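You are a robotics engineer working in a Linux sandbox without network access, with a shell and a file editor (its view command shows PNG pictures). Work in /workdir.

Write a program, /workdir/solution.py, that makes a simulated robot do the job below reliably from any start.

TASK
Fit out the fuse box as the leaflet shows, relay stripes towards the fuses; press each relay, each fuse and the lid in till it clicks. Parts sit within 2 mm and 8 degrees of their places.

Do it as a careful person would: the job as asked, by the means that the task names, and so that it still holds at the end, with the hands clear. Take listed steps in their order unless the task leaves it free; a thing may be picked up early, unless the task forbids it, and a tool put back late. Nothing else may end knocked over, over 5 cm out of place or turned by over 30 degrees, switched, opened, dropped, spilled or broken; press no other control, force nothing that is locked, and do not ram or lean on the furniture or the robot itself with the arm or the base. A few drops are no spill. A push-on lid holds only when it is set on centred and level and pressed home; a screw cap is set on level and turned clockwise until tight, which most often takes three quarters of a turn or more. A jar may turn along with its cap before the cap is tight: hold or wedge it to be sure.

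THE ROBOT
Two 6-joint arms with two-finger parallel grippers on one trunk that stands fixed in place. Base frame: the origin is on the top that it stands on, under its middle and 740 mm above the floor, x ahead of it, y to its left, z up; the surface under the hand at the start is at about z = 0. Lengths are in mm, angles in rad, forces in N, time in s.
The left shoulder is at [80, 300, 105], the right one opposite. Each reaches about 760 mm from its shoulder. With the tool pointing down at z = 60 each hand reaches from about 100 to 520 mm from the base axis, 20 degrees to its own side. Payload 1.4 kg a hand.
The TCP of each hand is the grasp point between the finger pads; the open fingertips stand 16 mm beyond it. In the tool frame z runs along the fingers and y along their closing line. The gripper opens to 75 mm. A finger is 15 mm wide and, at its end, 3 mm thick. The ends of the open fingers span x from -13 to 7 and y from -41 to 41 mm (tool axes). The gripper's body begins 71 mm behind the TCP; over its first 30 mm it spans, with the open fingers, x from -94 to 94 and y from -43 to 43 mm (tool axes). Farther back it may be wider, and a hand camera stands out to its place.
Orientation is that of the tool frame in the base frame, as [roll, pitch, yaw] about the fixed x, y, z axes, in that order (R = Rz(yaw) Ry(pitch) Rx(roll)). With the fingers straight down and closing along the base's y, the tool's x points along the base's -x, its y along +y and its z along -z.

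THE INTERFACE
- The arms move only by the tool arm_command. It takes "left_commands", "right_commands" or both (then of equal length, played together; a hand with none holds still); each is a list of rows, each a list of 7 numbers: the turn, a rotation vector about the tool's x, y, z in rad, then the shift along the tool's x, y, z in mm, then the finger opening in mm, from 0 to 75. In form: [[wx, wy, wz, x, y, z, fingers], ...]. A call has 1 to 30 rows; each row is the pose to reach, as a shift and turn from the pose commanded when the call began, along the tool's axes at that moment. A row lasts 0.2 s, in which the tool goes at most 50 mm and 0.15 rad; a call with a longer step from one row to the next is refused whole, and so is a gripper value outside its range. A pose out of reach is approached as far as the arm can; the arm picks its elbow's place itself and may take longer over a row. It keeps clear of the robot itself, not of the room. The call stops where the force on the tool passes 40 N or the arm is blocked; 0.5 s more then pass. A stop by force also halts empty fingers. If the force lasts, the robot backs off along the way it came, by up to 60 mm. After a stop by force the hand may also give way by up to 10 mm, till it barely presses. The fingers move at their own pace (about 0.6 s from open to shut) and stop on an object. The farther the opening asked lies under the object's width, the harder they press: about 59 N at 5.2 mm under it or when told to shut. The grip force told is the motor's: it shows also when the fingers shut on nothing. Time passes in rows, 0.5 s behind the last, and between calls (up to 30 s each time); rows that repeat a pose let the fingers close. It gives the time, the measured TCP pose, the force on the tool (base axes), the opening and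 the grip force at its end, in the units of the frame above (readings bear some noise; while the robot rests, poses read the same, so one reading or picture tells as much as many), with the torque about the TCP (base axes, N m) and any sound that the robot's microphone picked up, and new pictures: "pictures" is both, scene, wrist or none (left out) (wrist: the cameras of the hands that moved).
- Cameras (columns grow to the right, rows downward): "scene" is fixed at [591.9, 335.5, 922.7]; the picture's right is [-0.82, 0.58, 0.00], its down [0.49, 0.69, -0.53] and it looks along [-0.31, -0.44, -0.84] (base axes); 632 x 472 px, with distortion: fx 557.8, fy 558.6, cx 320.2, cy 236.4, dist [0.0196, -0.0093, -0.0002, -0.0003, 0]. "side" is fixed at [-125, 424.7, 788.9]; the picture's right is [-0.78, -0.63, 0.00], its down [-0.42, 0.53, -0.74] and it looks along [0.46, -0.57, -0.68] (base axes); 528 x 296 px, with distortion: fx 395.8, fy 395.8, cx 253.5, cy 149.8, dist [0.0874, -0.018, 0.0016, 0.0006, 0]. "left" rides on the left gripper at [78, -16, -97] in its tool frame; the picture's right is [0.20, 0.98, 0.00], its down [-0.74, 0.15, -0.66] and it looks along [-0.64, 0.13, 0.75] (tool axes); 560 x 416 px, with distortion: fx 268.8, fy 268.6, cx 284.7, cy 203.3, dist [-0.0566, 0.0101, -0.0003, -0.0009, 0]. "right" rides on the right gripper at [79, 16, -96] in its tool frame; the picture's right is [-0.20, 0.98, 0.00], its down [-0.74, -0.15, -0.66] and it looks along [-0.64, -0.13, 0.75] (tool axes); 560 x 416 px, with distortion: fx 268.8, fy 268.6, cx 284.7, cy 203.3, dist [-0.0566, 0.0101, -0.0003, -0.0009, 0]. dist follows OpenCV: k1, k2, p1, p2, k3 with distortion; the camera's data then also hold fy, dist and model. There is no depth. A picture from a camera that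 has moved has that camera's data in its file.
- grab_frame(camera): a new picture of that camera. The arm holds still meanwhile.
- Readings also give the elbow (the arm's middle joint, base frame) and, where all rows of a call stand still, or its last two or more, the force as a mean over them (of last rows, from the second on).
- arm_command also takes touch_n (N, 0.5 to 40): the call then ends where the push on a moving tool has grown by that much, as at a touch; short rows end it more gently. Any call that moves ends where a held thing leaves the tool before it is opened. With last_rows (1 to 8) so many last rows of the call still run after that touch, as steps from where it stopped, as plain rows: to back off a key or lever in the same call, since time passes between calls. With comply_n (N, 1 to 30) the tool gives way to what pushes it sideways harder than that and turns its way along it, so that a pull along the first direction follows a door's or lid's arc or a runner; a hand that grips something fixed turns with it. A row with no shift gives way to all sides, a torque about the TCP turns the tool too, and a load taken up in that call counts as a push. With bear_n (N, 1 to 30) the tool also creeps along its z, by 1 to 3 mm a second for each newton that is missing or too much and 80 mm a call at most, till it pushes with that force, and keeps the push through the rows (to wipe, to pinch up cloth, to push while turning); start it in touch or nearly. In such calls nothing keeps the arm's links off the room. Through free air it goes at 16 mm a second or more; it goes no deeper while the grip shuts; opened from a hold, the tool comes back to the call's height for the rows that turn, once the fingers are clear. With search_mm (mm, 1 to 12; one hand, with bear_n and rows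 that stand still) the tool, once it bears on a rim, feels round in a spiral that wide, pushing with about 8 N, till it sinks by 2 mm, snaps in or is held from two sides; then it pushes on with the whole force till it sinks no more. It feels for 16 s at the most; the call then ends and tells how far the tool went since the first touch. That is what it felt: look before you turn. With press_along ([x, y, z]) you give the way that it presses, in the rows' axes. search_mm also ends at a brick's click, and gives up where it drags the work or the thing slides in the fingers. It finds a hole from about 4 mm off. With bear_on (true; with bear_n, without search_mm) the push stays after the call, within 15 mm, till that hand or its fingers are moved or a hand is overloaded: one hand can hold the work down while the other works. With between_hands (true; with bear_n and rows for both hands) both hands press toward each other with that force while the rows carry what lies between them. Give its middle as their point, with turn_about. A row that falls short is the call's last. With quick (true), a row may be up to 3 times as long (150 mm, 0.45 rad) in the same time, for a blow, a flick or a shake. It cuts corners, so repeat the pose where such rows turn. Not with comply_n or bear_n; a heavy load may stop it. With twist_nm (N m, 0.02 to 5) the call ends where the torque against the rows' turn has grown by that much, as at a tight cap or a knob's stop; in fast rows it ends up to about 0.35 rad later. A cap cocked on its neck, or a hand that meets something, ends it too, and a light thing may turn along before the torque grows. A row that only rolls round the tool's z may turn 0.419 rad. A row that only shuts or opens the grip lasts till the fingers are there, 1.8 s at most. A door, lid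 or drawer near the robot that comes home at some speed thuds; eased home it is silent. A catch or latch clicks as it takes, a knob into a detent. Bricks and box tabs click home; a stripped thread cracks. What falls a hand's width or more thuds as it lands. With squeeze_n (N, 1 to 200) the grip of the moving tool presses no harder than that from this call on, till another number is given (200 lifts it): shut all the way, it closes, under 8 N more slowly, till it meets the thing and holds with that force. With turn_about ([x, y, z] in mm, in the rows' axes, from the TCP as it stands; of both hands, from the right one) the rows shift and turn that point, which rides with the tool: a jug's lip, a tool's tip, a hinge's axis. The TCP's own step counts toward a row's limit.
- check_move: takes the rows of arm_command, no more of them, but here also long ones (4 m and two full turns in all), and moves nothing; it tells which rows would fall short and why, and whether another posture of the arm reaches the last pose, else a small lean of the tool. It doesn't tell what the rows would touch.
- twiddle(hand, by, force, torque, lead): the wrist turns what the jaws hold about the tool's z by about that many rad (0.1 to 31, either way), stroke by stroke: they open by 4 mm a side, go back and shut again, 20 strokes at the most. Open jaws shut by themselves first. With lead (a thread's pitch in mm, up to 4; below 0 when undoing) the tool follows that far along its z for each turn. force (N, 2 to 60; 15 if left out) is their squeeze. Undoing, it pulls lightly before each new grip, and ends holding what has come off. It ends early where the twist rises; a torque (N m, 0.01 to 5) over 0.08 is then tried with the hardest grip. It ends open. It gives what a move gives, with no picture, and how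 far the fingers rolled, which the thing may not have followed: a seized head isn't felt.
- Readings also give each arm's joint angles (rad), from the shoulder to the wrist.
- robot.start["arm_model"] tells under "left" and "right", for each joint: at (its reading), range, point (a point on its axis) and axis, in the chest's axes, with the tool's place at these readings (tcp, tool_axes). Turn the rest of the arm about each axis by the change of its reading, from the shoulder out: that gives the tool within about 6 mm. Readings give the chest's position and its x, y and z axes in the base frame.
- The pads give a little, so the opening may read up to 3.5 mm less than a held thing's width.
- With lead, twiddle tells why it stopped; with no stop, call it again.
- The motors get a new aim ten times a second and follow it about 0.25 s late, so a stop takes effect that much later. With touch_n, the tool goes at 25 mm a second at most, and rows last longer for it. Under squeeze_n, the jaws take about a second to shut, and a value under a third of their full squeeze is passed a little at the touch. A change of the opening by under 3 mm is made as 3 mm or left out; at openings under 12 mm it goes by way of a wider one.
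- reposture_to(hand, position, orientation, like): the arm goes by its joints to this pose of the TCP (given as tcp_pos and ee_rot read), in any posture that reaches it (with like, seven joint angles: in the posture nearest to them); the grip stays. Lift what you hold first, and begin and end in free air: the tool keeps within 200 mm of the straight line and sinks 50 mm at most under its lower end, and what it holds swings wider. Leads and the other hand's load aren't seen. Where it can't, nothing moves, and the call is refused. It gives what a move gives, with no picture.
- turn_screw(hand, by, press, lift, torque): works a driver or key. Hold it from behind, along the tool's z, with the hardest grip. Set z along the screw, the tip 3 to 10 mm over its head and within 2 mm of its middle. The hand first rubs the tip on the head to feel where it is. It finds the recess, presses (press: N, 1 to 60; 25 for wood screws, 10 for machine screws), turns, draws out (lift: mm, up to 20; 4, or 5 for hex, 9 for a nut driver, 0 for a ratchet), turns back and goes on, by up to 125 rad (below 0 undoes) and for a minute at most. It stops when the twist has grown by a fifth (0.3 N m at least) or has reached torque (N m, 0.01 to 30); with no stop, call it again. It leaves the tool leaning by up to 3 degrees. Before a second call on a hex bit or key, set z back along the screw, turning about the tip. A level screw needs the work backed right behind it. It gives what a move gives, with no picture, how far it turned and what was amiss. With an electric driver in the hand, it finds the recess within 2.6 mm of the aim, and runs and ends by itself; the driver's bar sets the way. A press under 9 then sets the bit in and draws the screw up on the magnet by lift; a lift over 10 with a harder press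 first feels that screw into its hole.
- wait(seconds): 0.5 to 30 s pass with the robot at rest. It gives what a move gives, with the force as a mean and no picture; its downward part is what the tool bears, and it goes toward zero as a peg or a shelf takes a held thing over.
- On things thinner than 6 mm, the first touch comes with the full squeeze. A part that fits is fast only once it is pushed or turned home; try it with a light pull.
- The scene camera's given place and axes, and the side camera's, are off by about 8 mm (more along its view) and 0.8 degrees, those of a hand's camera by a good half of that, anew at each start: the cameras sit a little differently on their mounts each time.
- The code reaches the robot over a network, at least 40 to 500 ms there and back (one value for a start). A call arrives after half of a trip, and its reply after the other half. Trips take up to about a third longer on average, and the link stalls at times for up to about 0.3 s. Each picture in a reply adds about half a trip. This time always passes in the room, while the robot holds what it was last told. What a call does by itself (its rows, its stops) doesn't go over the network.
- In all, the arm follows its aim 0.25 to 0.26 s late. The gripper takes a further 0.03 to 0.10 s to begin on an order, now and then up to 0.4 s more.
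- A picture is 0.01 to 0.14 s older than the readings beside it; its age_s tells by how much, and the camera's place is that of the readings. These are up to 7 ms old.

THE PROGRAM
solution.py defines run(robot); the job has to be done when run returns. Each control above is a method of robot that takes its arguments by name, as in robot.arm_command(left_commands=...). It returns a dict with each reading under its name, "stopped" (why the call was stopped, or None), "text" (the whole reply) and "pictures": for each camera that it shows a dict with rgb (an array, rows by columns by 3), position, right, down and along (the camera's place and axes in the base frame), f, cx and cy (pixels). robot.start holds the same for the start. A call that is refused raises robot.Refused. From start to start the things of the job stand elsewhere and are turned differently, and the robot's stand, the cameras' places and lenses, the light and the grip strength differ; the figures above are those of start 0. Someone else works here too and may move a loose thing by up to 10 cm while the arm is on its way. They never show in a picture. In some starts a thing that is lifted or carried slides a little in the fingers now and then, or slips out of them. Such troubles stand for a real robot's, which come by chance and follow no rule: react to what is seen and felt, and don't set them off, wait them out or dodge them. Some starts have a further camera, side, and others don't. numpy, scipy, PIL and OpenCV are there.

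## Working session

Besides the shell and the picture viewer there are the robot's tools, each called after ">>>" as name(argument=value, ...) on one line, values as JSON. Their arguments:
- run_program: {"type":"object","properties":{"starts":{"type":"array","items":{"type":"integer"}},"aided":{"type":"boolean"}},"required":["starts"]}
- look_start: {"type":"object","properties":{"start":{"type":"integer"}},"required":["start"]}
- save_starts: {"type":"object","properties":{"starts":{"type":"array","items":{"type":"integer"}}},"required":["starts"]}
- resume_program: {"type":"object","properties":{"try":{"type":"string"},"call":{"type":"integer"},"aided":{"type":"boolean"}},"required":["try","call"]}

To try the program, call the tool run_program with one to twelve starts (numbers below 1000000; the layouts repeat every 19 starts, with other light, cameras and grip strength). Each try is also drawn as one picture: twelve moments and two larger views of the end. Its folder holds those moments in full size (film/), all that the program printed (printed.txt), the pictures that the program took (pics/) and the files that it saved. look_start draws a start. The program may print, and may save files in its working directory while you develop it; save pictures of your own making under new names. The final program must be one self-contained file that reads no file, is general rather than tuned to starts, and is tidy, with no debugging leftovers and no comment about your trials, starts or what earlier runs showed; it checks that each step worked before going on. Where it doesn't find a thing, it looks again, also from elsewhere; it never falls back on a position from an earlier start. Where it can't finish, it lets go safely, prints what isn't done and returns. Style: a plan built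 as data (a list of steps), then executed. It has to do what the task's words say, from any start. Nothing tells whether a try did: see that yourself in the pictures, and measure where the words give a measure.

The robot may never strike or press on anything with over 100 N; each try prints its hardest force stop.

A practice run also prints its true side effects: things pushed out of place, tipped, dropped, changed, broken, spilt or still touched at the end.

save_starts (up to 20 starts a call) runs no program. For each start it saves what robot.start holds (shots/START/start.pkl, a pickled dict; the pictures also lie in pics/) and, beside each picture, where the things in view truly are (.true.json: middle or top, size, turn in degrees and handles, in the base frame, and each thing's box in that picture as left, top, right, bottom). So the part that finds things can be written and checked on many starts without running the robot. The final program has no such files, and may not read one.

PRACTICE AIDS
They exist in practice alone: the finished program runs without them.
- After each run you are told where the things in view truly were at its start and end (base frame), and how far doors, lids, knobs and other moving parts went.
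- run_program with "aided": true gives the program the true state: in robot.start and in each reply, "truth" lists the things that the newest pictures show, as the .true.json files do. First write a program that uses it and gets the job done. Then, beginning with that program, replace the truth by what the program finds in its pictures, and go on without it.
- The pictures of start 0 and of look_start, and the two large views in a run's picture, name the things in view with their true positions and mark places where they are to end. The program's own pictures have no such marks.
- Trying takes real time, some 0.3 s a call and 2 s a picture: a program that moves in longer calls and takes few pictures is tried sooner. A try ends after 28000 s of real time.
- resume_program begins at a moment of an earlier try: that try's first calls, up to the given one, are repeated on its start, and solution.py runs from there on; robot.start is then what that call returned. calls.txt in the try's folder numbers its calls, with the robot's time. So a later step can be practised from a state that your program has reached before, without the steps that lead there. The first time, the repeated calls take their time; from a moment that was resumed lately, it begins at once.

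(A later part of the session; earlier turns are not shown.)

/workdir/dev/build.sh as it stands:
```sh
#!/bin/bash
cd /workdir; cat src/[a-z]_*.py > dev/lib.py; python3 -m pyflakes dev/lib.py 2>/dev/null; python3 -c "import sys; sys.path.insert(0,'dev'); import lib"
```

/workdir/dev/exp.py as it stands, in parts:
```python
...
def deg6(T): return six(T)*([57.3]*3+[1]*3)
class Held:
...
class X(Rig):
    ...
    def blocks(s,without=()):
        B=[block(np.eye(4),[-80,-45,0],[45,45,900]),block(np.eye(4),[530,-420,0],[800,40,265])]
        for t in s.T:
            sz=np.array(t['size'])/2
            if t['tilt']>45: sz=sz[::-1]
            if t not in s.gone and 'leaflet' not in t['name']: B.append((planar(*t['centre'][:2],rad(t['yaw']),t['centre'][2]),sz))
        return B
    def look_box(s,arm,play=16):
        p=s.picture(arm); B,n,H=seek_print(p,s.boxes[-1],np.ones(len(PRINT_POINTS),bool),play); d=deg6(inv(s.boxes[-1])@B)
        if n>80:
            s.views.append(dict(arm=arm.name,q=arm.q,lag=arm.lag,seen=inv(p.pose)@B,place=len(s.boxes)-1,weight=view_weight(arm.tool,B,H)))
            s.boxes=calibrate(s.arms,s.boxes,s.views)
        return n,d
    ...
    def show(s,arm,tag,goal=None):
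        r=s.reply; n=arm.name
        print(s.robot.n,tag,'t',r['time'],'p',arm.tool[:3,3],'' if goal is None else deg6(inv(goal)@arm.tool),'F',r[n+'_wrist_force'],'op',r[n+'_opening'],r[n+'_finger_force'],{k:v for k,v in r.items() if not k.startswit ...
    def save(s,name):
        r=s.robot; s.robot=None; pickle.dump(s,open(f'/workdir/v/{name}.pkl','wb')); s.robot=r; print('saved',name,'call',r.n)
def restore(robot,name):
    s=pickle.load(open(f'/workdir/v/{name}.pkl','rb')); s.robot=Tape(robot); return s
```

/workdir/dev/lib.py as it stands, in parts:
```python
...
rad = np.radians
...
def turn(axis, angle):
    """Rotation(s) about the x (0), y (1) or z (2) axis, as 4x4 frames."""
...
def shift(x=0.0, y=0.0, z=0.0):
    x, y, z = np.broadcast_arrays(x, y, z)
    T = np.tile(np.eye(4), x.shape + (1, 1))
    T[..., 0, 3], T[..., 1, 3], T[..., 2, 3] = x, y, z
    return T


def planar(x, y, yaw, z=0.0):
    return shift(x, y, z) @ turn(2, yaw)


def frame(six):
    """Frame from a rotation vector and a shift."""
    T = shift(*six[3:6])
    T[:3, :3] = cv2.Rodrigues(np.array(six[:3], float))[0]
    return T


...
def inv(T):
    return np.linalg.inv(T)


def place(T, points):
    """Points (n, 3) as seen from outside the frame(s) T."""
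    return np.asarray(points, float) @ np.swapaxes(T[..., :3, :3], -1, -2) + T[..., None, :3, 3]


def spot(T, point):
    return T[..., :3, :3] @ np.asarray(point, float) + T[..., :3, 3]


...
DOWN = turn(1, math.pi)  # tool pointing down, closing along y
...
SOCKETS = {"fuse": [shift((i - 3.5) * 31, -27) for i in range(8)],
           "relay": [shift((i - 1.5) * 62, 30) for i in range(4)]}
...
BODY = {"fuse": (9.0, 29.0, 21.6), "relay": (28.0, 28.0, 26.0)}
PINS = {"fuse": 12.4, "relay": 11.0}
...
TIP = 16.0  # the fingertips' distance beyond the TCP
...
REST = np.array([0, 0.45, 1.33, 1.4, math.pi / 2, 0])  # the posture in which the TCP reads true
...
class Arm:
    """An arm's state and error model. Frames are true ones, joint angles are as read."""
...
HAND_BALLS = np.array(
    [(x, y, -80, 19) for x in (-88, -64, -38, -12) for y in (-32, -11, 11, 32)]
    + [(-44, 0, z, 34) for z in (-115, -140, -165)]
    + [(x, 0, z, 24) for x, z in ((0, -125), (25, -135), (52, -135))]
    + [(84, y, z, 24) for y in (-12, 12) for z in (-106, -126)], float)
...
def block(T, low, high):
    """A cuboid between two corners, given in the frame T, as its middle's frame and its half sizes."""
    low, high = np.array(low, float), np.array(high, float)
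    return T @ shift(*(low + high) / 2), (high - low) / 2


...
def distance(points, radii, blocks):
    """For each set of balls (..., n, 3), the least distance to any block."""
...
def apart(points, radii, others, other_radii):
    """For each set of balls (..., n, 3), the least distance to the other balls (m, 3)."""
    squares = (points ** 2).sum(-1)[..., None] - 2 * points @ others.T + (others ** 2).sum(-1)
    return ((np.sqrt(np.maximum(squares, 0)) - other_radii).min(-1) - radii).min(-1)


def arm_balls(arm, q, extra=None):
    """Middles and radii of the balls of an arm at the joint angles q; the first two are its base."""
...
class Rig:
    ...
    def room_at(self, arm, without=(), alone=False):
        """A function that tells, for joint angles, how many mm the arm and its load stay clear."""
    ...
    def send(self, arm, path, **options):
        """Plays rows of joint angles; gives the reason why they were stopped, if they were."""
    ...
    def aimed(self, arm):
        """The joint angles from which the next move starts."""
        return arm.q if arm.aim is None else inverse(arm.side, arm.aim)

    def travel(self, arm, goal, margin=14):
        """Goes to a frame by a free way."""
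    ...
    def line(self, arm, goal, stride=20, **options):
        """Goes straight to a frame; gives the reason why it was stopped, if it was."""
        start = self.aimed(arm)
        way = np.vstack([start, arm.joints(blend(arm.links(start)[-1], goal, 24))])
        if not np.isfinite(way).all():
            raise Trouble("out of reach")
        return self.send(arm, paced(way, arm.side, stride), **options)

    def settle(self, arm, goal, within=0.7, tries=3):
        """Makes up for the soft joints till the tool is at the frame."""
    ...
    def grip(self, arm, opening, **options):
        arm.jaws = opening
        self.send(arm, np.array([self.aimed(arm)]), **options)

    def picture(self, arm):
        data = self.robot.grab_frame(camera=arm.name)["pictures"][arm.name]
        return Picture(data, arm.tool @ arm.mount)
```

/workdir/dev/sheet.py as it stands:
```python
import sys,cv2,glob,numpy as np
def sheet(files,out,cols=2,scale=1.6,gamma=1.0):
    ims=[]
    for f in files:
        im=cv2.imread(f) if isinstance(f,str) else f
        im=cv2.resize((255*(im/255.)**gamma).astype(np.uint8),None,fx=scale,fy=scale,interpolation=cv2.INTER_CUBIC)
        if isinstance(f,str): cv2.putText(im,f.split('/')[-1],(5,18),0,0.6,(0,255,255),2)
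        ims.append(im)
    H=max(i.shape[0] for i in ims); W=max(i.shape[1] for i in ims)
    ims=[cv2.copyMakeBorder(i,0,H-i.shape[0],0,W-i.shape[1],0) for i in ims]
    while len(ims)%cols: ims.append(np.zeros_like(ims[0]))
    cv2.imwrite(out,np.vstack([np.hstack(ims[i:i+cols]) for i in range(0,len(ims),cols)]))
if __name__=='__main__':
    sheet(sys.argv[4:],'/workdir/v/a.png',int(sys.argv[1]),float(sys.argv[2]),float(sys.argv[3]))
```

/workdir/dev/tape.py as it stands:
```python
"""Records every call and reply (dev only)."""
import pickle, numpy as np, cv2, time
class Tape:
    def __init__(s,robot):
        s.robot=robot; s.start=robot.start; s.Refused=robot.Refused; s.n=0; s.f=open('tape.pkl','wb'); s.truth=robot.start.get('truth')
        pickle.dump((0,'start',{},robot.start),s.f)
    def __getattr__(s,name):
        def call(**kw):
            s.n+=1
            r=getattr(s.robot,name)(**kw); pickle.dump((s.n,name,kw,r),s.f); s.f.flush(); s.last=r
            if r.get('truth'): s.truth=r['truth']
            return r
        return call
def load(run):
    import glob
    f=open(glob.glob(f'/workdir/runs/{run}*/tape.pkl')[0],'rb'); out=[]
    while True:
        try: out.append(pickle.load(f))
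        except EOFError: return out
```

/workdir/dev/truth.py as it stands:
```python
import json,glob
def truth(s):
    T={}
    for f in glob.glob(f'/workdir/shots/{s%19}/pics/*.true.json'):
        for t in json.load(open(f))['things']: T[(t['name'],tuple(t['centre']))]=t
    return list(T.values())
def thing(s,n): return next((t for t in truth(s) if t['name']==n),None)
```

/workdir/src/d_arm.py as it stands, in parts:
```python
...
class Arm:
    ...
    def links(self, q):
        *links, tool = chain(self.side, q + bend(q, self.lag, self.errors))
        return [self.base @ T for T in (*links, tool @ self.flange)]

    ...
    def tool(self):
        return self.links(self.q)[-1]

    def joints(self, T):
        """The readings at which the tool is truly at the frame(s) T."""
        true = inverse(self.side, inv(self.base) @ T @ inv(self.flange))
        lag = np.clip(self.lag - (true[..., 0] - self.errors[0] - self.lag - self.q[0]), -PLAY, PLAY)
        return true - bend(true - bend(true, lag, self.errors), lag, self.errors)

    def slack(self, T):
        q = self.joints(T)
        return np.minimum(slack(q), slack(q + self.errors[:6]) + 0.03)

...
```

View /workdir/v/a.png

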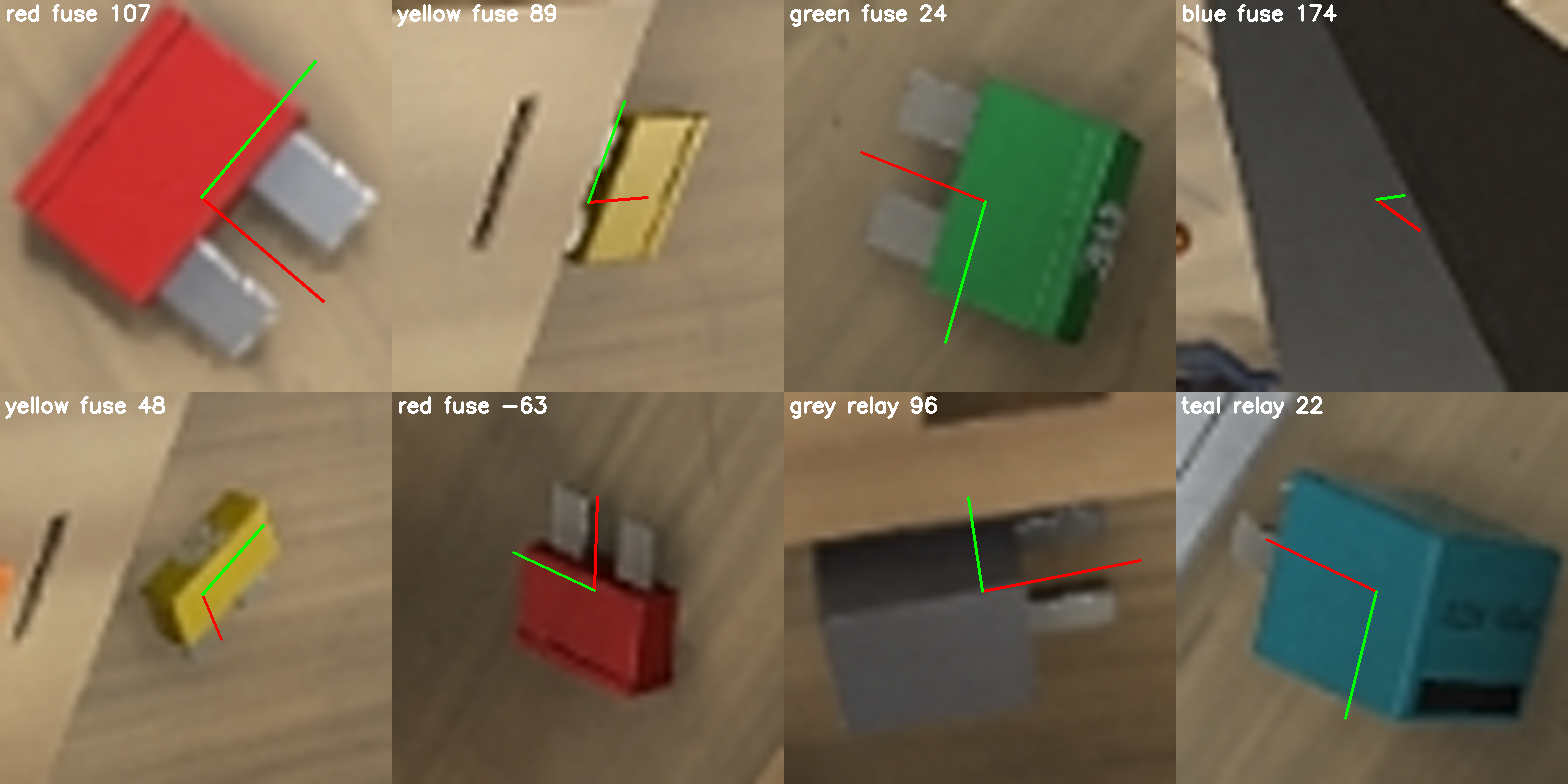

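```bash
cd /workdir; cat >> dev/exp.py <<'E'
def GL(kind,tilt,Z=4):
    X=-2.8 if kind=='fuse' else -6
    return shift(X,0,Z)@turn(1,-math.pi/2)@turn(1,tilt)@shift(0.5,0,-TIP)
def GR(kind,yaw,lean,Z=9):
    return shift(0,0,Z)@turn(2,yaw)@DOWN@turn(1,lean)@shift(0.5,0,-TIP)
E
cat > t.py <<'E'
import sys; sys.path.insert(0,'dev')
from exp import *
np.set_printoptions(precision=2,suppress=True,linewidth=170)
print(GL('fuse',rad(20))); print(DOWN@turn(1,rad(20)))
L,R=Arm('left'),Arm('right'); L.q=R.q=REST
rng=np.random.default_rng(0)
def frames(x):
    T=shift(*x[:,3:].T); T[:,:3,:3]=Rotation.from_rotvec(x[:,:3]).as_matrix(); return T
def score(x):
    H=frames(x); s=np.full(len(H),9.)
    for t in (0,20):
        for b in (0,50): s=np.minimum(s,L.slack(H@GL('fuse',rad(t))@shift(z=-b)))
    for y in (90,-90):
        for l in (-15,25):
            for b in (0,50): s=np.minimum(s,R.slack(H@GR('fuse',rad(y),rad(l))@shift(z=-b)))
    return s
N=300000; x=np.c_[Rotation.random(N,random_state=0).as_rotvec(),rng.uniform([130,-150,110],[400,200,220],(N,3))]
s=score(x); x=x[np.argsort(-s)[:300]]
for it in range(25):
    y=np.vstack([x]+[x+rng.normal(size=x.shape)*[.05,.05,.05,8,8,8] for _ in range(6)]); y[:,5]=np.clip(y[:,5],110,200); s=score(y).reshape(7,-1); x=y.reshape(7,-1,6)[s.argmax(0),np.arange(len(x))]
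s=score(x); o=np.argsort(-s)
mast=[block(np.eye(4),[-80,-45,0],[45,45,900])]
for i in o[:120:6]:
    H=frames(x[i:i+1])[0]; m=[];zz=[];ma=[]
    for t in (0,20):
      L.jaws=L.opening=40; R.jaws=R.opening=30
      a,ra=arm_balls(L,L.joints(H@GL('fuse',rad(t))))
      for y in (90,-90):
        for l in (-15,25):
            b,rb=arm_balls(R,R.joints(H@GR('fuse',rad(y),rad(l))))
            m.append(apart(a[ra>10],ra[ra>10],b[rb>10],rb[rb>10])); zz.append(min((a[:,2]-ra)[8:].min(),(b[:,2]-rb)[8:].min())); ma.append(min(distance(a,ra,mast),distance(b,rb,mast)))
    print('%.2f'%s[i],x[i],H[:3,0],H[:3,2],np.round(m),'z %.0f mast %.0f'%(min(zz),min(ma)))
E
OMP_NUM_THREADS=1 python3 t.py
```

```text
[[ 0.34  0.   -0.94 12.41]
 [ 0.    1.    0.    0.  ]
 [ 0.94  0.    0.34 -1.  ]
 [ 0.    0.    0.    1.  ]]
[[-0.94  0.   -0.34  0.  ]
 [ 0.    1.    0.    0.  ]
 [ 0.34  0.   -0.94  0.  ]
 [ 0.    0.    0.    1.  ]]
0.42 [  0.25  -0.87   1.15 216.55  48.64 111.44] [0.13 0.69 0.71] [-0.47 -0.59  0.66] [45. 42. 45. 41. 72. 56. 71. 55.] z 52 mast -39
0.41 [  0.29  -0.93   1.17 202.99  63.01 110.  ] [0.09 0.66 0.75] [-0.47 -0.64  0.61] [45. 42. 45. 41. 72. 56. 71. 55.] z 58 mast -51
0.41 [  0.21  -0.9    1.2  203.64  61.52 115.79] [0.07 0.71 0.7 ] [-0.49 -0.59  0.65] [45. 42. 45. 41. 72. 56. 72. 55.] z 56 mast -53
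0.41 [  0.33  -0.89   1.   244.21  -4.98 115.99] [0.24 0.59 0.78] [-0.5  -0.61  0.61] [45. 41. 45. 41. 71. 56. 71. 55.] z 68 mast -9
0.41 [  0.27  -0.91   1.19 203.41  62.59 116.71] [0.08 0.68 0.73] [-0.47 -0.62  0.63] [45. 42. 45. 41. 72. 56. 71. 55.] z 61 mast -51
0.41 [  0.23  -0.87   1.01 248.52 -16.1  112.58] [0.24 0.64 0.73] [-0.53 -0.55  0.65] [45. 41. 45. 41. 71. 56. 71. 55.] z 57 mast -7
0.40 [  0.26  -0.95   1.16 213.08  61.16 112.8 ] [0.07 0.66 0.75] [-0.5  -0.62  0.6 ] [45. 42. 45. 41. 72. 56. 71. 55.] z 60 mast -45
0.40 [  0.21  -0.9    1.23 195.64  73.54 110.  ] [0.05 0.72 0.69] [-0.48 -0.59  0.65] [45. 42. 46. 41. 72. 56. 72. 55.] z 48 mast -59
0.40 [  0.31  -1.02   1.02 238.32   8.68 134.38] [0.13 0.56 0.82] [-0.56 -0.64  0.52] [45. 41. 45. 41. 71. 56. 71. 55.] z 93 mast -23
0.40 [  0.21  -0.86   1.1  229.67  11.98 110.42] [0.17 0.69 0.7 ] [-0.51 -0.55  0.67] [45. 41. 45. 41. 71. 56. 71. 55.] z 49 mast -26
0.40 [  0.18  -0.97   1.14 220.37  46.21 118.61] [0.07 0.69 0.72] [-0.56 -0.57  0.6 ] [45. 42. 45. 41. 72. 56. 71. 55.] z 64 mast -43
0.39 [  0.1   -0.91   1.02 262.65 -14.92 110.  ] [0.21 0.69 0.7 ] [-0.61 -0.47  0.64] [45. 41. 45. 41. 71. 56. 71. 55.] z 49 mast -4
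0.39 [  0.12  -0.92   1.15 233.93  50.23 110.08] [0.1  0.73 0.68] [-0.56 -0.52  0.64] [45. 42. 45. 41. 72. 56. 71. 55.] z 48 mast -32
0.39 [  0.16  -0.9    1.05 245.51 -17.87 167.51] [0.19 0.68 0.7 ] [-0.56 -0.51  0.65] [45. 41. 45. 41. 71. 56. 71. 55.] z 108 mast -14
0.39 [  0.14  -0.89   1.09 240.62  -4.12 159.76] [0.17 0.71 0.69] [-0.55 -0.51  0.66] [45. 41. 45. 41. 71. 56. 71. 55.] z 97 mast -19
0.39 [  0.26  -0.95   1.16 209.12  48.32 138.3 ] [0.08 0.66 0.75] [-0.5  -0.62  0.6 ] [45. 42. 45. 41. 72. 56. 71. 55.] z 86 mast -48
0.39 [  0.21  -0.88   1.08 240.76   2.54 152.14] [0.18 0.68 0.71] [-0.52 -0.55  0.65] [45. 41. 45. 41. 71. 56. 71. 55.] z 93 mast -16
0.38 [  0.18  -0.9    0.96 263.64 -40.25 126.4 ] [0.26 0.63 0.73] [-0.58 -0.5   0.64] [45. 41. 45. 41. 71. 56. 71. 55.] z 71 mast 5
0.38 [  0.16  -0.88   0.99 251.88 -39.41 153.72] [0.24 0.66 0.71] [-0.57 -0.5   0.65] [45. 41. 45. 41. 71. 56. 71. 55.] z 95 mast -6
0.38 [  0.17  -0.89   1.17 211.37  47.38 125.38] [0.1  0.73 0.68] [-0.52 -0.54  0.66] [45. 42. 45. 41. 72. 56. 71. 55.] z 62 mast -48
```

```bash
cd /workdir; cat > t.py <<'E'
import sys; sys.path.insert(0,'dev')
from exp import *
np.set_printoptions(precision=2,suppress=True,linewidth=170)
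L,R=Arm('left'),Arm('right'); L.q=R.q=REST
rng=np.random.default_rng(0)
def frames(x):
    T=shift(*x[:,3:].T); T[:,:3,:3]=Rotation.from_rotvec(x[:,:3]).as_matrix(); return T
mast=[block(np.eye(4),[-250,-25,0],[25,25,900])]
L.jaws=L.opening=40; R.jaws=R.opening=40
def score(x,full=False):
    H=frames(x); s=np.full(len(H),9.)
    for t in (-20,20):
        for b in (0,40): s=np.minimum(s,L.slack(H@GL('fuse',rad(t))@shift(z=-b)))
    for y in (90,-90):
        for l in (-20,25):
            for b in (0,40):
                T=H@GR('fuse',rad(y),rad(l))@shift(z=-b); s=np.minimum(s,R.slack(T))
                if full and b: s=np.minimum(s,(distance(place(T,HAND_BALLS[:,:3]),HAND_BALLS[:,3],mast)-15)/100); s=np.minimum(s,((place(T,HAND_BALLS[:,:3])[...,2]-HAND_BALLS[:,3]).min(-1)-75)/100)
    if full:
      for t in (-20,20):
        T=H@GL('fuse',rad(t)); s=np.minimum(s,((place(T,HAND_BALLS[:,:3])[...,2]-HAND_BALLS[:,3]).min(-1)-75)/100)
    return s
N=200000; x=np.c_[Rotation.random(N,random_state=0).as_rotvec(),rng.uniform([130,-150,110],[400,200,220],(N,3))]
s=score(x); x=x[np.argsort(-s)[:200]]
for it in range(30):
    y=np.vstack([x]+[x+rng.normal(size=x.shape)*[.05,.05,.05,8,8,8] for _ in range(6)]); y[:,5]=np.clip(y[:,5],110,170); s=score(y,True).reshape(7,-1); x=y.reshape(7,-1,6)[s.argmax(0),np.arange(len(x))]
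s=score(x,True); o=np.argsort(-s)
for i in o[:80:8]:
    H=frames(x[i:i+1])[0]; m=[];zz=[];ma=[]
    for t in (-20,20):
      a,ra=arm_balls(L,L.joints(H@GL('fuse',rad(t))))
      for y in (90,-90):
        for l in (-20,25):
            b,rb=arm_balls(R,R.joints(H@GR('fuse',rad(y),rad(l))))
            m.append(apart(a[ra>10],ra[ra>10],b[rb>10],rb[rb>10])); zz.append(min((a[:,2]-ra)[8:].min(),(b[:,2]-rb)[8:].min())); ma.append(min(distance(a,ra,mast),distance(b,rb,mast)))
    print('%.2f'%s[i],x[i],H[:3,0],H[:3,2],np.round(m),'z %.0f mast %.0f'%(min(zz),min(ma)))
E
OMP_NUM_THREADS=1 python3 t.py
```

```text
0.24 [  -0.02   -0.85    0.91  271.15 -113.08  170.  ] [0.32 0.7  0.64] [-0.65 -0.33  0.68] [10. 22. 10. 21. 68. 54. 68. 53.] z 101 mast 58
0.22 [  0.08  -1.02   0.86 284.96 -93.08 163.34] [0.23 0.59 0.77] [-0.71 -0.44  0.55] [10. 22. 10. 21. 68. 54. 68. 53.] z 113 mast 58
0.21 [   0.08   -0.99    0.82  277.7  -118.33  144.01] [0.28 0.57 0.77] [-0.71 -0.42  0.57] [10. 22. 10. 21. 68. 54. 68. 53.] z 95 mast 68
0.20 [  0.39  -1.08   1.   308.68  40.45 135.32] [0.11 0.49 0.87] [-0.55 -0.7   0.46] [10. 22. 10. 21. 68. 54. 68. 53.] z 93 mast 60
0.19 [ -0.09  -0.91   0.96 308.03 -77.7  166.29] [0.25 0.74 0.63] [-0.7  -0.31  0.64] [10. 22. 10. 21. 68. 54. 68. 53.] z 98 mast 67
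0.19 [  0.17  -0.87   0.96 293.29 -48.8  162.02] [0.28 0.64 0.71] [-0.57 -0.49  0.66] [10. 22. 10. 21. 68. 54. 68. 53.] z 103 mast 61
0.18 [  0.44  -1.06   0.97 281.66  -8.95 124.03] [0.15 0.46 0.88] [-0.53 -0.72  0.46] [10. 22. 10. 21. 68. 54. 68. 53.] z 88 mast 51
0.18 [  0.26  -0.87   1.01 297.3   -9.41 154.12] [0.24 0.63 0.74] [-0.52 -0.56  0.64] [10. 22. 10. 21. 68. 54. 68. 53.] z 100 mast 63
0.18 [  0.55  -1.01   1.15 293.04 116.42 117.86] [0.06 0.48 0.87] [-0.37 -0.8   0.47] [10. 22. 10. 21. 68. 54. 68. 53.] z 83 mast 52
0.18 [ -0.01  -0.97   1.07 316.32   7.45 155.88] [0.13 0.74 0.66] [-0.67 -0.43  0.61] [10. 22. 10. 21. 68. 54. 68. 53.] z 93 mast 56
```

```bash
cd /workdir; sed -i 's/B=\[block(np.eye(4),\[-80,-45,0\],\[45,45,900\]),/B=[block(np.eye(4),[-250,-25,0],[25,25,900]),block(np.eye(4),[-45,-45,0],[45,45,70]),/' dev/exp.py
cat >> dev/exp.py <<'E'
def lying(x,name,i,head):
    t=[t for t in x.T if t['name']==name and t['tilt']>45][i]; k=name.split()[1]; x.gone.append(t)
    return planar(*t['centre'][:2],rad(head),4.1 if k=='fuse' else 14)@turn(2,math.pi)@turn(1,-math.pi/2)@shift(z=-(BODY[k][2]-PINS[k])/2)
def meeting(x,gl,gr):
    rng=np.random.default_rng(0); v=np.array([.17,-.9,1,280,-20,150])+rng.normal(size=(3000,6))*[.2,.2,.2,30,50,20]
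    H=shift(*v[:,3:].T); H[:,:3,:3]=Rotation.from_rotvec(v[:,:3]).as_matrix()
    s=np.min([a.slack(H@g@shift(z=-b)) for a,g in ((x.left,gl),(x.right,gr)) for b in (0,50)],0); o=np.argsort(-s)[:100]; H=H[o]; s=s[o]
    for a,g in ((x.left,gl),(x.right,gr)):
        for b in (0,50): s=np.minimum(s,x.room_at(a,alone=True)(a.joints(H@g@shift(z=-b)))/100)
    print('meet',s.max(),H[s.argmax()][:3,3]); return H[s.argmax()]
def pick(x,P,kind,tilt):
    L=x.left; g=GL(kind,rad(tilt)); T=P@g; print('slack',L.slack(T),L.slack(shift(z=40)@T)); x.grip(L,45)
    x.travel(L,shift(z=40)@T); x.show(L,'hover',shift(z=40)@T); x.settle(L,shift(z=40)@T); x.show(L,'settled',shift(z=40)@T); x.picture(L)
    x.line(L,shift(z=12)@T); x.settle(L,shift(z=12)@T); x.show(L,'low',shift(z=12)@T); x.picture(L)
    x.line(L,T,6); x.show(L,'down',T)
    x.grip(L,0); x.show(L,'shut',T); x.picture(L)
    L.load=Held(kind,inv(L.tool)@P); x.line(L,shift(z=50)@T); x.show(L,'up'); x.picture(L)
    return g
def hand(x,kind,gl,gr,op):
    L,R=x.arms; H=meeting(x,gl,gr); x.travel(L,H@gl); x.settle(L,H@gl); x.show(L,'meet',H@gl); x.picture(L)
    H=L.tool@L.load.T; x.grip(R,op); x.travel(R,H@gr@shift(z=-50)); x.settle(R,H@gr@shift(z=-50)); x.show(R,'stand',H@gr); x.picture(R)
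    x.line(R,H@gr@shift(z=-20)); x.settle(R,H@gr@shift(z=-20)); x.show(R,'near',H@gr); x.picture(R); x.picture(L)
    x.line(R,H@gr,6); x.settle(R,H@gr); x.show(R,'in',H@gr); x.picture(R); x.picture(L)
    x.grip(R,0); x.show(R,'shut',H@gr); x.show(L,'other',H@gl); x.picture(R); x.picture(L)
    R.load=Held(kind,inv(R.tool)@H); L.load=None
    x.grip(L,42); x.show(R,'free',H@gr);x.picture(L); x.line(L,L.tool@shift(z=-45)); x.picture(R); x.picture(L)
    x.travel(L,L.links(np.array([0,0.0,1.3,1.3,1.57,0]))[-1])
E
cat > solution.py <<'E'
import sys; sys.path.insert(0,'/workdir/dev')
from exp import *
def run(robot):
    x=restore(robot,'s3_cal'); L,R=x.arms
    P=lying(x,'green fuse',0,204)
    gl=pick(x,P,'fuse',-10)
    S=x.boxes[-1]@SOCKETS['fuse'][2]
    best=max(((min(R.slack(S@GR('fuse',rad(y),rad(l))),R.slack(shift(z=50)@S@GR('fuse',rad(y),rad(l))),.2)-abs(l)/1000,y,l) for y in (90,-90) for l in (-10,0,10,20))); print(best)
    gr=GR('fuse',rad(best[1]),rad(best[2]))
    hand(x,'fuse',gl,gr,24)
    T=S@inv(R.load.T); x.travel(R,shift(z=35)@T); x.settle(R,shift(z=35)@T); print(x.look_box(R))
    x.save('s3_fuse')
E
```

```text
(no output)
```

>>> resume_program(try="009_start3", call=41)

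```text
start 3: the program ran to its end; ended at 152 s after 52 calls; force stops 0; side effects: maxi fuse is still touched; picture: runs/010_start3/film.png
truly, at the start (base frame, mm): fuse box middle [310.0, -40.0, 25.0], turned -90.0 degrees; red fuse middle [165.0, 37.0, 4.0], turned 107.0 degrees; yellow fuse middle [272.0, 366.0, 4.0], turned 89.0 degrees; green fuse middle [462.0, 20.0, 4.0], turned 24.0 degrees; blue fuse middle [170.0, 380.0, 4.0], turned 174.0 degrees; yellow fuse middle [342.0, 396.0, 4.0], turned 48.0 degrees; orange fuse middle [324.0, 262.0, 24.0], turned 90.0 degrees; green fuse middle [324.0, 217.0, 24.0], turned 90.0 degrees; red fuse middle [534.0, 325.0, 4.0], turned -63.0 degrees; grey relay middle [387.0, 272.0, 28.0], turned 90.0 degrees; white relay middle [387.0, 208.0, 28.0], turned 90.0 degrees; grey relay middle [497.0, 203.0, 14.0], turned 96.0 degrees; teal relay middle [498.0, 104.0, 14.0], turned 22.0 degrees; clear lid middle [312.0, -367.0, 40.0], turned 142.0 degrees; fuse and relay board middle [354.0, 240.0, 10.0], turned -90.0 degrees; lid board middle [348.0, -324.0, 5.0], turned -90.0 degrees
truly, at the end (base frame, mm): fuse box middle [310.0, -40.0, 25.0], turned -90.0 degrees; red fuse middle [165.0, 37.0, 4.0], turned 107.0 degrees; yellow fuse middle [272.0, 366.0, 4.0], turned 89.0 degrees; green fuse middle [280.0, 8.0, 90.0], turned -90.0 degrees; blue fuse middle [170.0, 380.0, 4.0], turned 174.0 degrees; yellow fuse middle [342.0, 396.0, 4.0], turned 48.0 degrees; orange fuse middle [324.0, 262.0, 24.0], turned 90.0 degrees; green fuse middle [324.0, 217.0, 24.0], turned 90.0 degrees; red fuse middle [534.0, 325.0, 4.0], turned -63.0 degrees; grey relay middle [387.0, 272.0, 28.0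], turned 90.0 degrees; white relay middle [387.0, 208.0, 28.0], turned 90.0 degrees; grey relay middle [497.0, 203.0, 14.0], turned 96.0 degrees; teal relay middle [498.0, 104.0, 14.0], turned 22.0 degrees; clear lid middle [312.0, -367.0, 40.0], turned 142.0 degrees; fuse and relay board middle [354.0, 240.0, 10.0], turned -90.0 degrees; fuse box leaflet middle [630.0, -40.0, 133.0], turned -90.0 degrees
slack 0.25443119855894825 0.047878423420755545
2 hover t 100.2 p [459.3  20.3  59.5] [ 0.1 -0.4  0.3 -0.7  1.4 -2.4] F [-2.5, 2.6, -0.8] op 45.0 0.0 {"left joints allow a turn about the tool's z of": [0.175, -1.047]}
5 settled t 103.0 p [458.9  19.1  55.3] [-0.1  0.2 -0.3  0.8  0.5  1.5] F [-9.0, 4.9, -3.1] op 45.0 0.0 {"left joints allow a turn about the tool's z of": [0.175, -1.047]}
9 low t 106.0 p [459.3  19.1  28.8] [ 0.  -0.  -0.1  0.2  0.3  0.2] F [-0.9, 0.1, 0.8] op 45.0 0.1 {"left joints allow a turn about the tool's z of": [0.698, -1.047]}
11 down t 107.8 p [460.2  18.2  20.9] [ 0.2 -0.2 -0.1 -1.  -0.9 -3.8] F [1.4, -1.6, 1.0] op 45.0 0.1 {"left joints allow a turn about the tool's z of": [3.142, -1.047]}
12 shut t 109.0 p [459.7  18.2  21.5] [ 0.3 -0.1  0.  -0.6 -0.7 -4.5] F [4.0, -2.4, -0.1] op 28.1 51.5 {"left joints allow a turn about the tool's z of": [3.142, -1.047]}
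14 up t 110.7 p [459.1  19.7  71.3]  F [-2.5, 2.1, -2.1] op 28.1 51.6 {"left joints allow a turn about the tool's z of": [0.0, -1.047]}
(0.19, 90, -10)
meet 0.5412602245224973 [244.6 -83.6 139.6]
19 meet t 116.1 p [243.4 -76.4 153. ] [ 0.  -0.1 -0.1  0.5 -0.2 -0.3] F [-1.3, 0.1, -0.3] op 28.1 52.1 {"left joints allow a turn about the tool's z of": [3.665, -0.524]}
25 stand t 126.0 p [ 197.  -111.5  189.8] [ -0.1   0.1  -0.2  -0.2  -0.5 -49.4] F [-1.1, 0.9, -0.3] op 24.4 0.0 {"right joints allow a turn about the tool's z of": [3.491, -0.873]}
30 near t 130.0 p [ 214.7 -101.7  169.3] [  0.2  -0.1   0.    0.4  -0.3 -20.6] F [-0.2, 1.8, 1.5] op 24.4 0.1 {"right joints allow a turn about the tool's z of": [3.665, -0.698]}
36 in t 135.1 p [226.7 -94.2 155.2] [ 0.2 -0.1 -0.   0.2 -0.7 -0.5] F [-1.5, -0.3, -1.4] op 24.4 0.1 {"right joints allow a turn about the tool's z of": [3.665, -0.698]}
39 shut t 136.7 p [226.2 -95.3 154.3] [-0.1 -0.2 -0.1  0.2  0.8 -0.6] F [0.7, 0.6, 0.1] op 8.1 52.3 {"right joints allow a turn about the tool's z of": [3.665, -0.698]}
39 other t 136.7 p [243.4 -77.4 153.8] [ 0.5  0.2 -0.   0.2 -1.7 -4.4] F [-0.9, 0.8, -0.4] op 28.1 51.9 {"right joints allow a turn about the tool's z of": [3.665, -0.698]}
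42 free t 138.3 p [226.3 -95.3 154.3] [-0.1 -0.2 -0.1  0.3  0.8 -0.6] F [0.4, 0.9, 0.2] op 8.1 51.8 {"left joints allow a turn about the tool's z of": [3.665, -0.524]}
(337, array([-0. ,  0.1,  0. ,  0. , -0.2, -0.4]))
saved s3_fuse call 52
```

```bash
cd /workdir; cat > dev/crop.py <<'E'
import sys,cv2,glob,numpy as np
from sheet import sheet
# crop.py run cols scale x0 x1 y0 y1 [numbers...]
run,cols,k=sys.argv[1],int(sys.argv[2]),float(sys.argv[3]); x0,x1,y0,y1=map(int,sys.argv[4:8]); ns=[int(a) for a in sys.argv[8:]]
fs=[f for f in sorted(glob.glob(f'/workdir/runs/{run}*/pics/*.png')) if (int(f.split('/')[-1].split('_')[0]) in ns if ns else not f.split('/')[-1].startswith('000'))]
ims=[]
for f in fs:
    im=cv2.resize(cv2.imread(f)[y0:y1,x0:x1],None,fx=k,fy=k,interpolation=cv2.INTER_CUBIC); cv2.putText(im,f.split('/')[-1][:-4],(5,18),0,.6,(0,255,255),2); ims.append(im)
sheet(ims,'/workdir/v/a.png',cols,1)
E
python3 dev/crop.py 010 5 1.5 170 400 50 260
```

```text
(no output)
```

View /workdir/v/a.png

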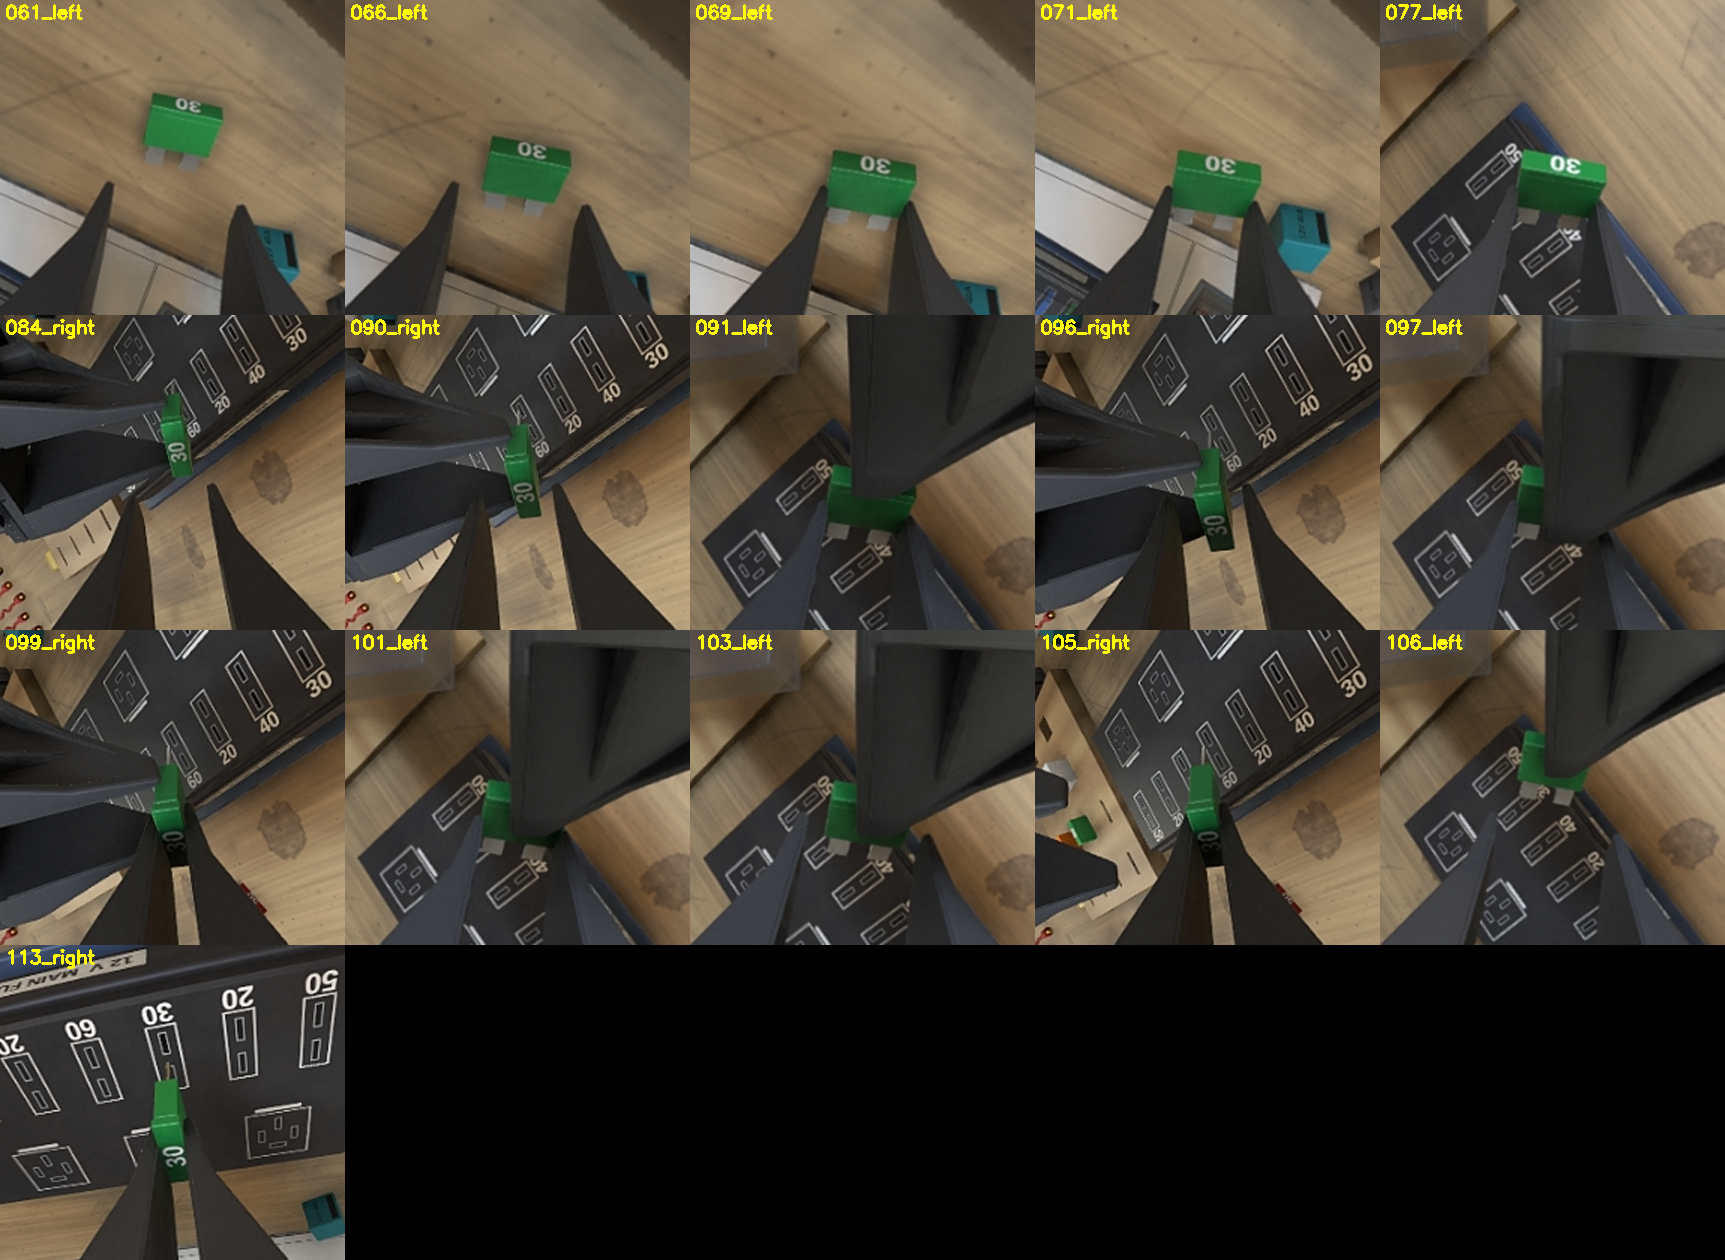

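```bash
cd /workdir; tail -3 runs/009_start3/calls.txt | cut -c1-200; head -3 runs/010_start3/calls.txt | cut -c1-200; tail -3 runs/010_start3/calls.txt | cut -c1-200
cat > solution.py <<'E'
import sys; sys.path.insert(0,'/workdir/dev')
from exp import *
def run(robot):
    x=restore(robot,'s3_fuse'); L,R=x.arms
    S=x.boxes[-1]@SOCKETS['fuse'][2]
    x.robot.grab_frame(camera='right'); t=[t for t in x.robot.truth if t['name']=='green fuse' and t['centre'][2]>60][0]; print(t)
    P=R.tool@R.load.T; print(spot(P,[0,0,4.6])); P[:3,3]+=np.array(t['centre'])+[.5,-.7,0]-spot(P,[0,0,4.6]); R.load.T=inv(R.tool)@P
    T=S@inv(R.load.T); G=shift(z=15)@T; x.line(R,G); x.settle(R,G,.5); x.show(R,'over',G); print(x.look_box(R))
    down=(R.tool[:3,:3].T@[0,0,-1]).tolist()
    st=x.send(R,np.array([x.aimed(R)]*5),bear_n=8,press_along=down); x.show(R,'bear',T); print(x.reply['text'][:300]); print(x.look_box(R)); print([t for t in x.robot.truth if t['name']=='green fuse'])
    st=x.send(R,np.array([x.aimed(R)]*5),bear_n=25,search_mm=3,press_along=down); x.show(R,'search',T); print(x.reply['text']); print(x.look_box(R)); print([t for t in x.robot.truth if t['name']=='green fuse'])
    x.grip(R,20); x.show(R,'open',T); x.line(R,shift(z=40)@R.tool);  print(x.look_box(R))
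E
```

```text
39 89.3 s arm_command
40 89.4 s grab_frame
41 95.1 s arm_command
1 2.9 s arm_command
2 3.1 s grab_frame
3 8.5 s arm_command
91 150.4 s arm_command
92 151.3 s arm_command
93 151.5 s grab_frame
```

>>> resume_program(try="010_start3", call=93, aided=true)

```text
start 3: the program ran to its end; ended at 170 s after 12 calls; force stops 0; side effects: none; picture: runs/011_start3/film.png
truly, at the start (base frame, mm): fuse box middle [310.0, -40.0, 25.0], turned -90.0 degrees; red fuse middle [165.0, 37.0, 4.0], turned 107.0 degrees; yellow fuse middle [272.0, 366.0, 4.0], turned 89.0 degrees; green fuse middle [462.0, 20.0, 4.0], turned 24.0 degrees; blue fuse middle [170.0, 380.0, 4.0], turned 174.0 degrees; yellow fuse middle [342.0, 396.0, 4.0], turned 48.0 degrees; orange fuse middle [324.0, 262.0, 24.0], turned 90.0 degrees; green fuse middle [324.0, 217.0, 24.0], turned 90.0 degrees; red fuse middle [534.0, 325.0, 4.0], turned -63.0 degrees; grey relay middle [387.0, 272.0, 28.0], turned 90.0 degrees; white relay middle [387.0, 208.0, 28.0], turned 90.0 degrees; grey relay middle [497.0, 203.0, 14.0], turned 96.0 degrees; teal relay middle [498.0, 104.0, 14.0], turned 22.0 degrees; clear lid middle [312.0, -367.0, 40.0], turned 142.0 degrees; fuse and relay board middle [354.0, 240.0, 10.0], turned -90.0 degrees; lid board middle [348.0, -324.0, 5.0], turned -90.0 degrees
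truly, at the end (base frame, mm): fuse box middle [310.0, -40.0, 25.0], turned -90.0 degrees; red fuse middle [165.0, 37.0, 4.0], turned 107.0 degrees; yellow fuse middle [272.0, 366.0, 4.0], turned 89.0 degrees; green fuse middle [283.0, 6.0, 55.0], turned -90.0 degrees; blue fuse middle [170.0, 380.0, 4.0], turned 174.0 degrees; yellow fuse middle [342.0, 396.0, 4.0], turned 48.0 degrees; orange fuse middle [324.0, 262.0, 24.0], turned 90.0 degrees; green fuse middle [324.0, 217.0, 24.0], turned 90.0 degrees; red fuse middle [534.0, 325.0, 4.0], turned -63.0 degrees; grey relay middle [387.0, 272.0, 28.0], turned 90.0 degrees; white relay middle [387.0, 208.0, 28.0], turned 90.0 degrees; grey relay middle [497.0, 203.0, 14.0], turned 96.0 degrees; teal relay middle [498.0, 104.0, 14.0], turned 22.0 degrees; clear lid middle [312.0, -367.0, 40.0], turned 142.0 degrees; fuse and relay board middle [354.0, 240.0, 10.0], turned -90.0 degrees; fuse box leaflet middle [630.0, -40.0, 133.0], turned -90.0 degrees
 42.1
left_finger_force: 0.2
left_joint angles: [-0.01, 0.0, 0.0, 1.292, 1.302, 1.566, -0.005]

(327, array([ 0. ,  0. , -0. , -0.4,  0. , -0.4]))
[{'name': 'green fuse', 'centre': [283.0, 6.0, 62.0], 'size': [9.0, 29.0, 34.0], 'yaw': -90.0, 'tilt': 2, 'foot_top_z': [44.0, 79.0]}, {'name': 'green fuse', 'centre': [324.0, 217.0, 24.0], 'size': [9.0, 29.0, 34.0], 'yaw': 90.0, 'tilt': 0, 'foot_top_z': [7.0, 42.0]}]
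8 search t 166.8 p [282.1   5.1  75.1] [-0.4 -0.8 -0.1  0.7  0.1  0.8] F [0.1, 0.4, 1.0] op 7.8 51.7 {'stopped': 'stopped in row 5 (right hand): it sank and bears again, or is held from two sides; the commanded pose is now the measured one', "right joints allow a turn about the tool's z of": [1.047, -3.142], 'the right tool went since the first touch': [-0.3, 0.6, -6.0], 'heard': 'snap', 'stopped in row 5 (right hand)': 'it sank and bears again, or is held from two sides; the commanded pose is now the measured one'}
time: 166.8
left_tcp_pos: [386.8, 302.5, 266.5]
left_ee_rot: [-3.14, 0.548, -3.138]
left_wrist_force: [0.9, -0.7, 0.7]
left_mean force: [-0.39, -0.16, -0.84]
left_moment: [0.01, 0.04, 0.0]
left_opening: 42.1
left_finger_force: 0.2
left_joint angles: [-0.01, 0.0, 0.0, 1.292, 1.302, 1.566, -0.005]
left_elbow: [80.0, 300.0, 369.1]
right_tcp_pos: [280.6, 12.3, 77.1]
right_ee_rot: [3.117, 0.216, -3.135]
right_wrist_force: [0.1, 0.4, 1.0]
right_mean force: [-0.34, -1.11, 10.37]
right_moment: [-0.09, 0.09, 0.0]
right_opening: 7.8
right_finger_force: 51.7
right_joint angles: [0.934, 0.394, 0.0, 1.522, 1.073, 1.728, 0.913]
right_elbow: [132.0, -202.1, 349.0]
right joints allow a turn about the tool's z of: [1.047, -3.142]
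the right tool went since the first touch: [-0.3, 0.6, -6.0]
chest position: [0.0, -0.3, 104.9]
chest axes: [[1.0, 0.0, 0.0], [0.0, 1.0, 0.0], [0.0, 0.0, 1.0]]
heard: snap
stopped in row 5 (right hand): it sank and bears again, or is held from two sides; the commanded pose is now the measured one
(322, array([ 0. ,  0.1, -0.1,  0.1, -0.2,  0.1]))
[{'name': 'green fuse', 'centre': [283.0, 6.0, 55.0], 'size': [9.0, 29.0, 34.0], 'yaw': -90.0, 'tilt': 1, 'foot_top_z': [37.0, 72.0]}, {'name': 'green fuse', 'centre': [324.0, 217.0, 24.0], 'size': [9.0, 29.0, 34.0], 'yaw': 90.0, 'tilt': 0, 'foot_top_z': [7.0, 42.0]}]
10 open t 168.6 p [282.4   5.3  74.5] [-0.5 -0.9 -0.1  0.5  0.3  1.3] F [0.3, -0.3, 0.9] op 20.0 0.1 {"right joints allow a turn about the tool's z of": [1.047, -3.142]}
(350, array([-0. ,  0. , -0.1,  0.1,  0.2,  0. ]))
```

```bash
cd /workdir; cat > solution.py <<'E'
import sys; sys.path.insert(0,'/workdir/dev')
from exp import *
def run(robot):
    x=restore(robot,'s3_fuse'); L,R=x.arms
    S=x.boxes[-1]@SOCKETS['fuse'][2]
    x.robot.grab_frame(camera='right'); t=[t for t in x.robot.truth if t['name']=='green fuse' and t['centre'][2]>60][0]
    P=R.tool@R.load.T; P[:3,3]+=np.array(t['centre'])+[.5,-.7,0]-spot(P,[0,0,4.6]); R.load.T=inv(R.tool)@P
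    def trial(d,search):
        D=shift(z=-12)@frame([*rad(d[3:]),*d[:3]])@shift(z=12)
        G=S@shift(z=15)@D@inv(R.load.T); x.line(R,G); x.settle(R,G,.5,2); a=deg6(inv(S)@R.tool@R.load.T@shift(z=-12))
        down=(R.tool[:3,:3].T@[0,0,-1]).tolist(); t0=x.reply['time']
        st=x.send(R,np.array([x.aimed(R)]*5),bear_n=8,press_along=down,**({'search_mm':search} if search else {}))
        print(d,search,a,'->',deg6(inv(S)@R.tool@R.load.T@shift(z=-12)),'%.0fs'%(x.reply['time']-t0),(st or '')[30:90],x.reply.get('heard'))
        x.line(R,shift(z=12)@R.tool)
    for d in ((0,0),(1,0),(-1,0),(2,0),(-2,0),(0,1.5),(0,-1.5),(0,3)): trial([*d,0,0,0,0],0)
    for d in ((2,0,0,0,0,0),(0,3,0,0,0,0),(-2.5,-2.5,0,0,0,0),(1,1,0,0,0,4),(1,1,0,0,0,8),(1,1,0,5,0,0),(1,1,0,0,5,0),(3,3,0,3,3,3)): trial(list(d),4)
    x.line(R,S@shift(z=35)@inv(R.load.T)); print(x.look_box(R))
E
```

```text
(no output)
```

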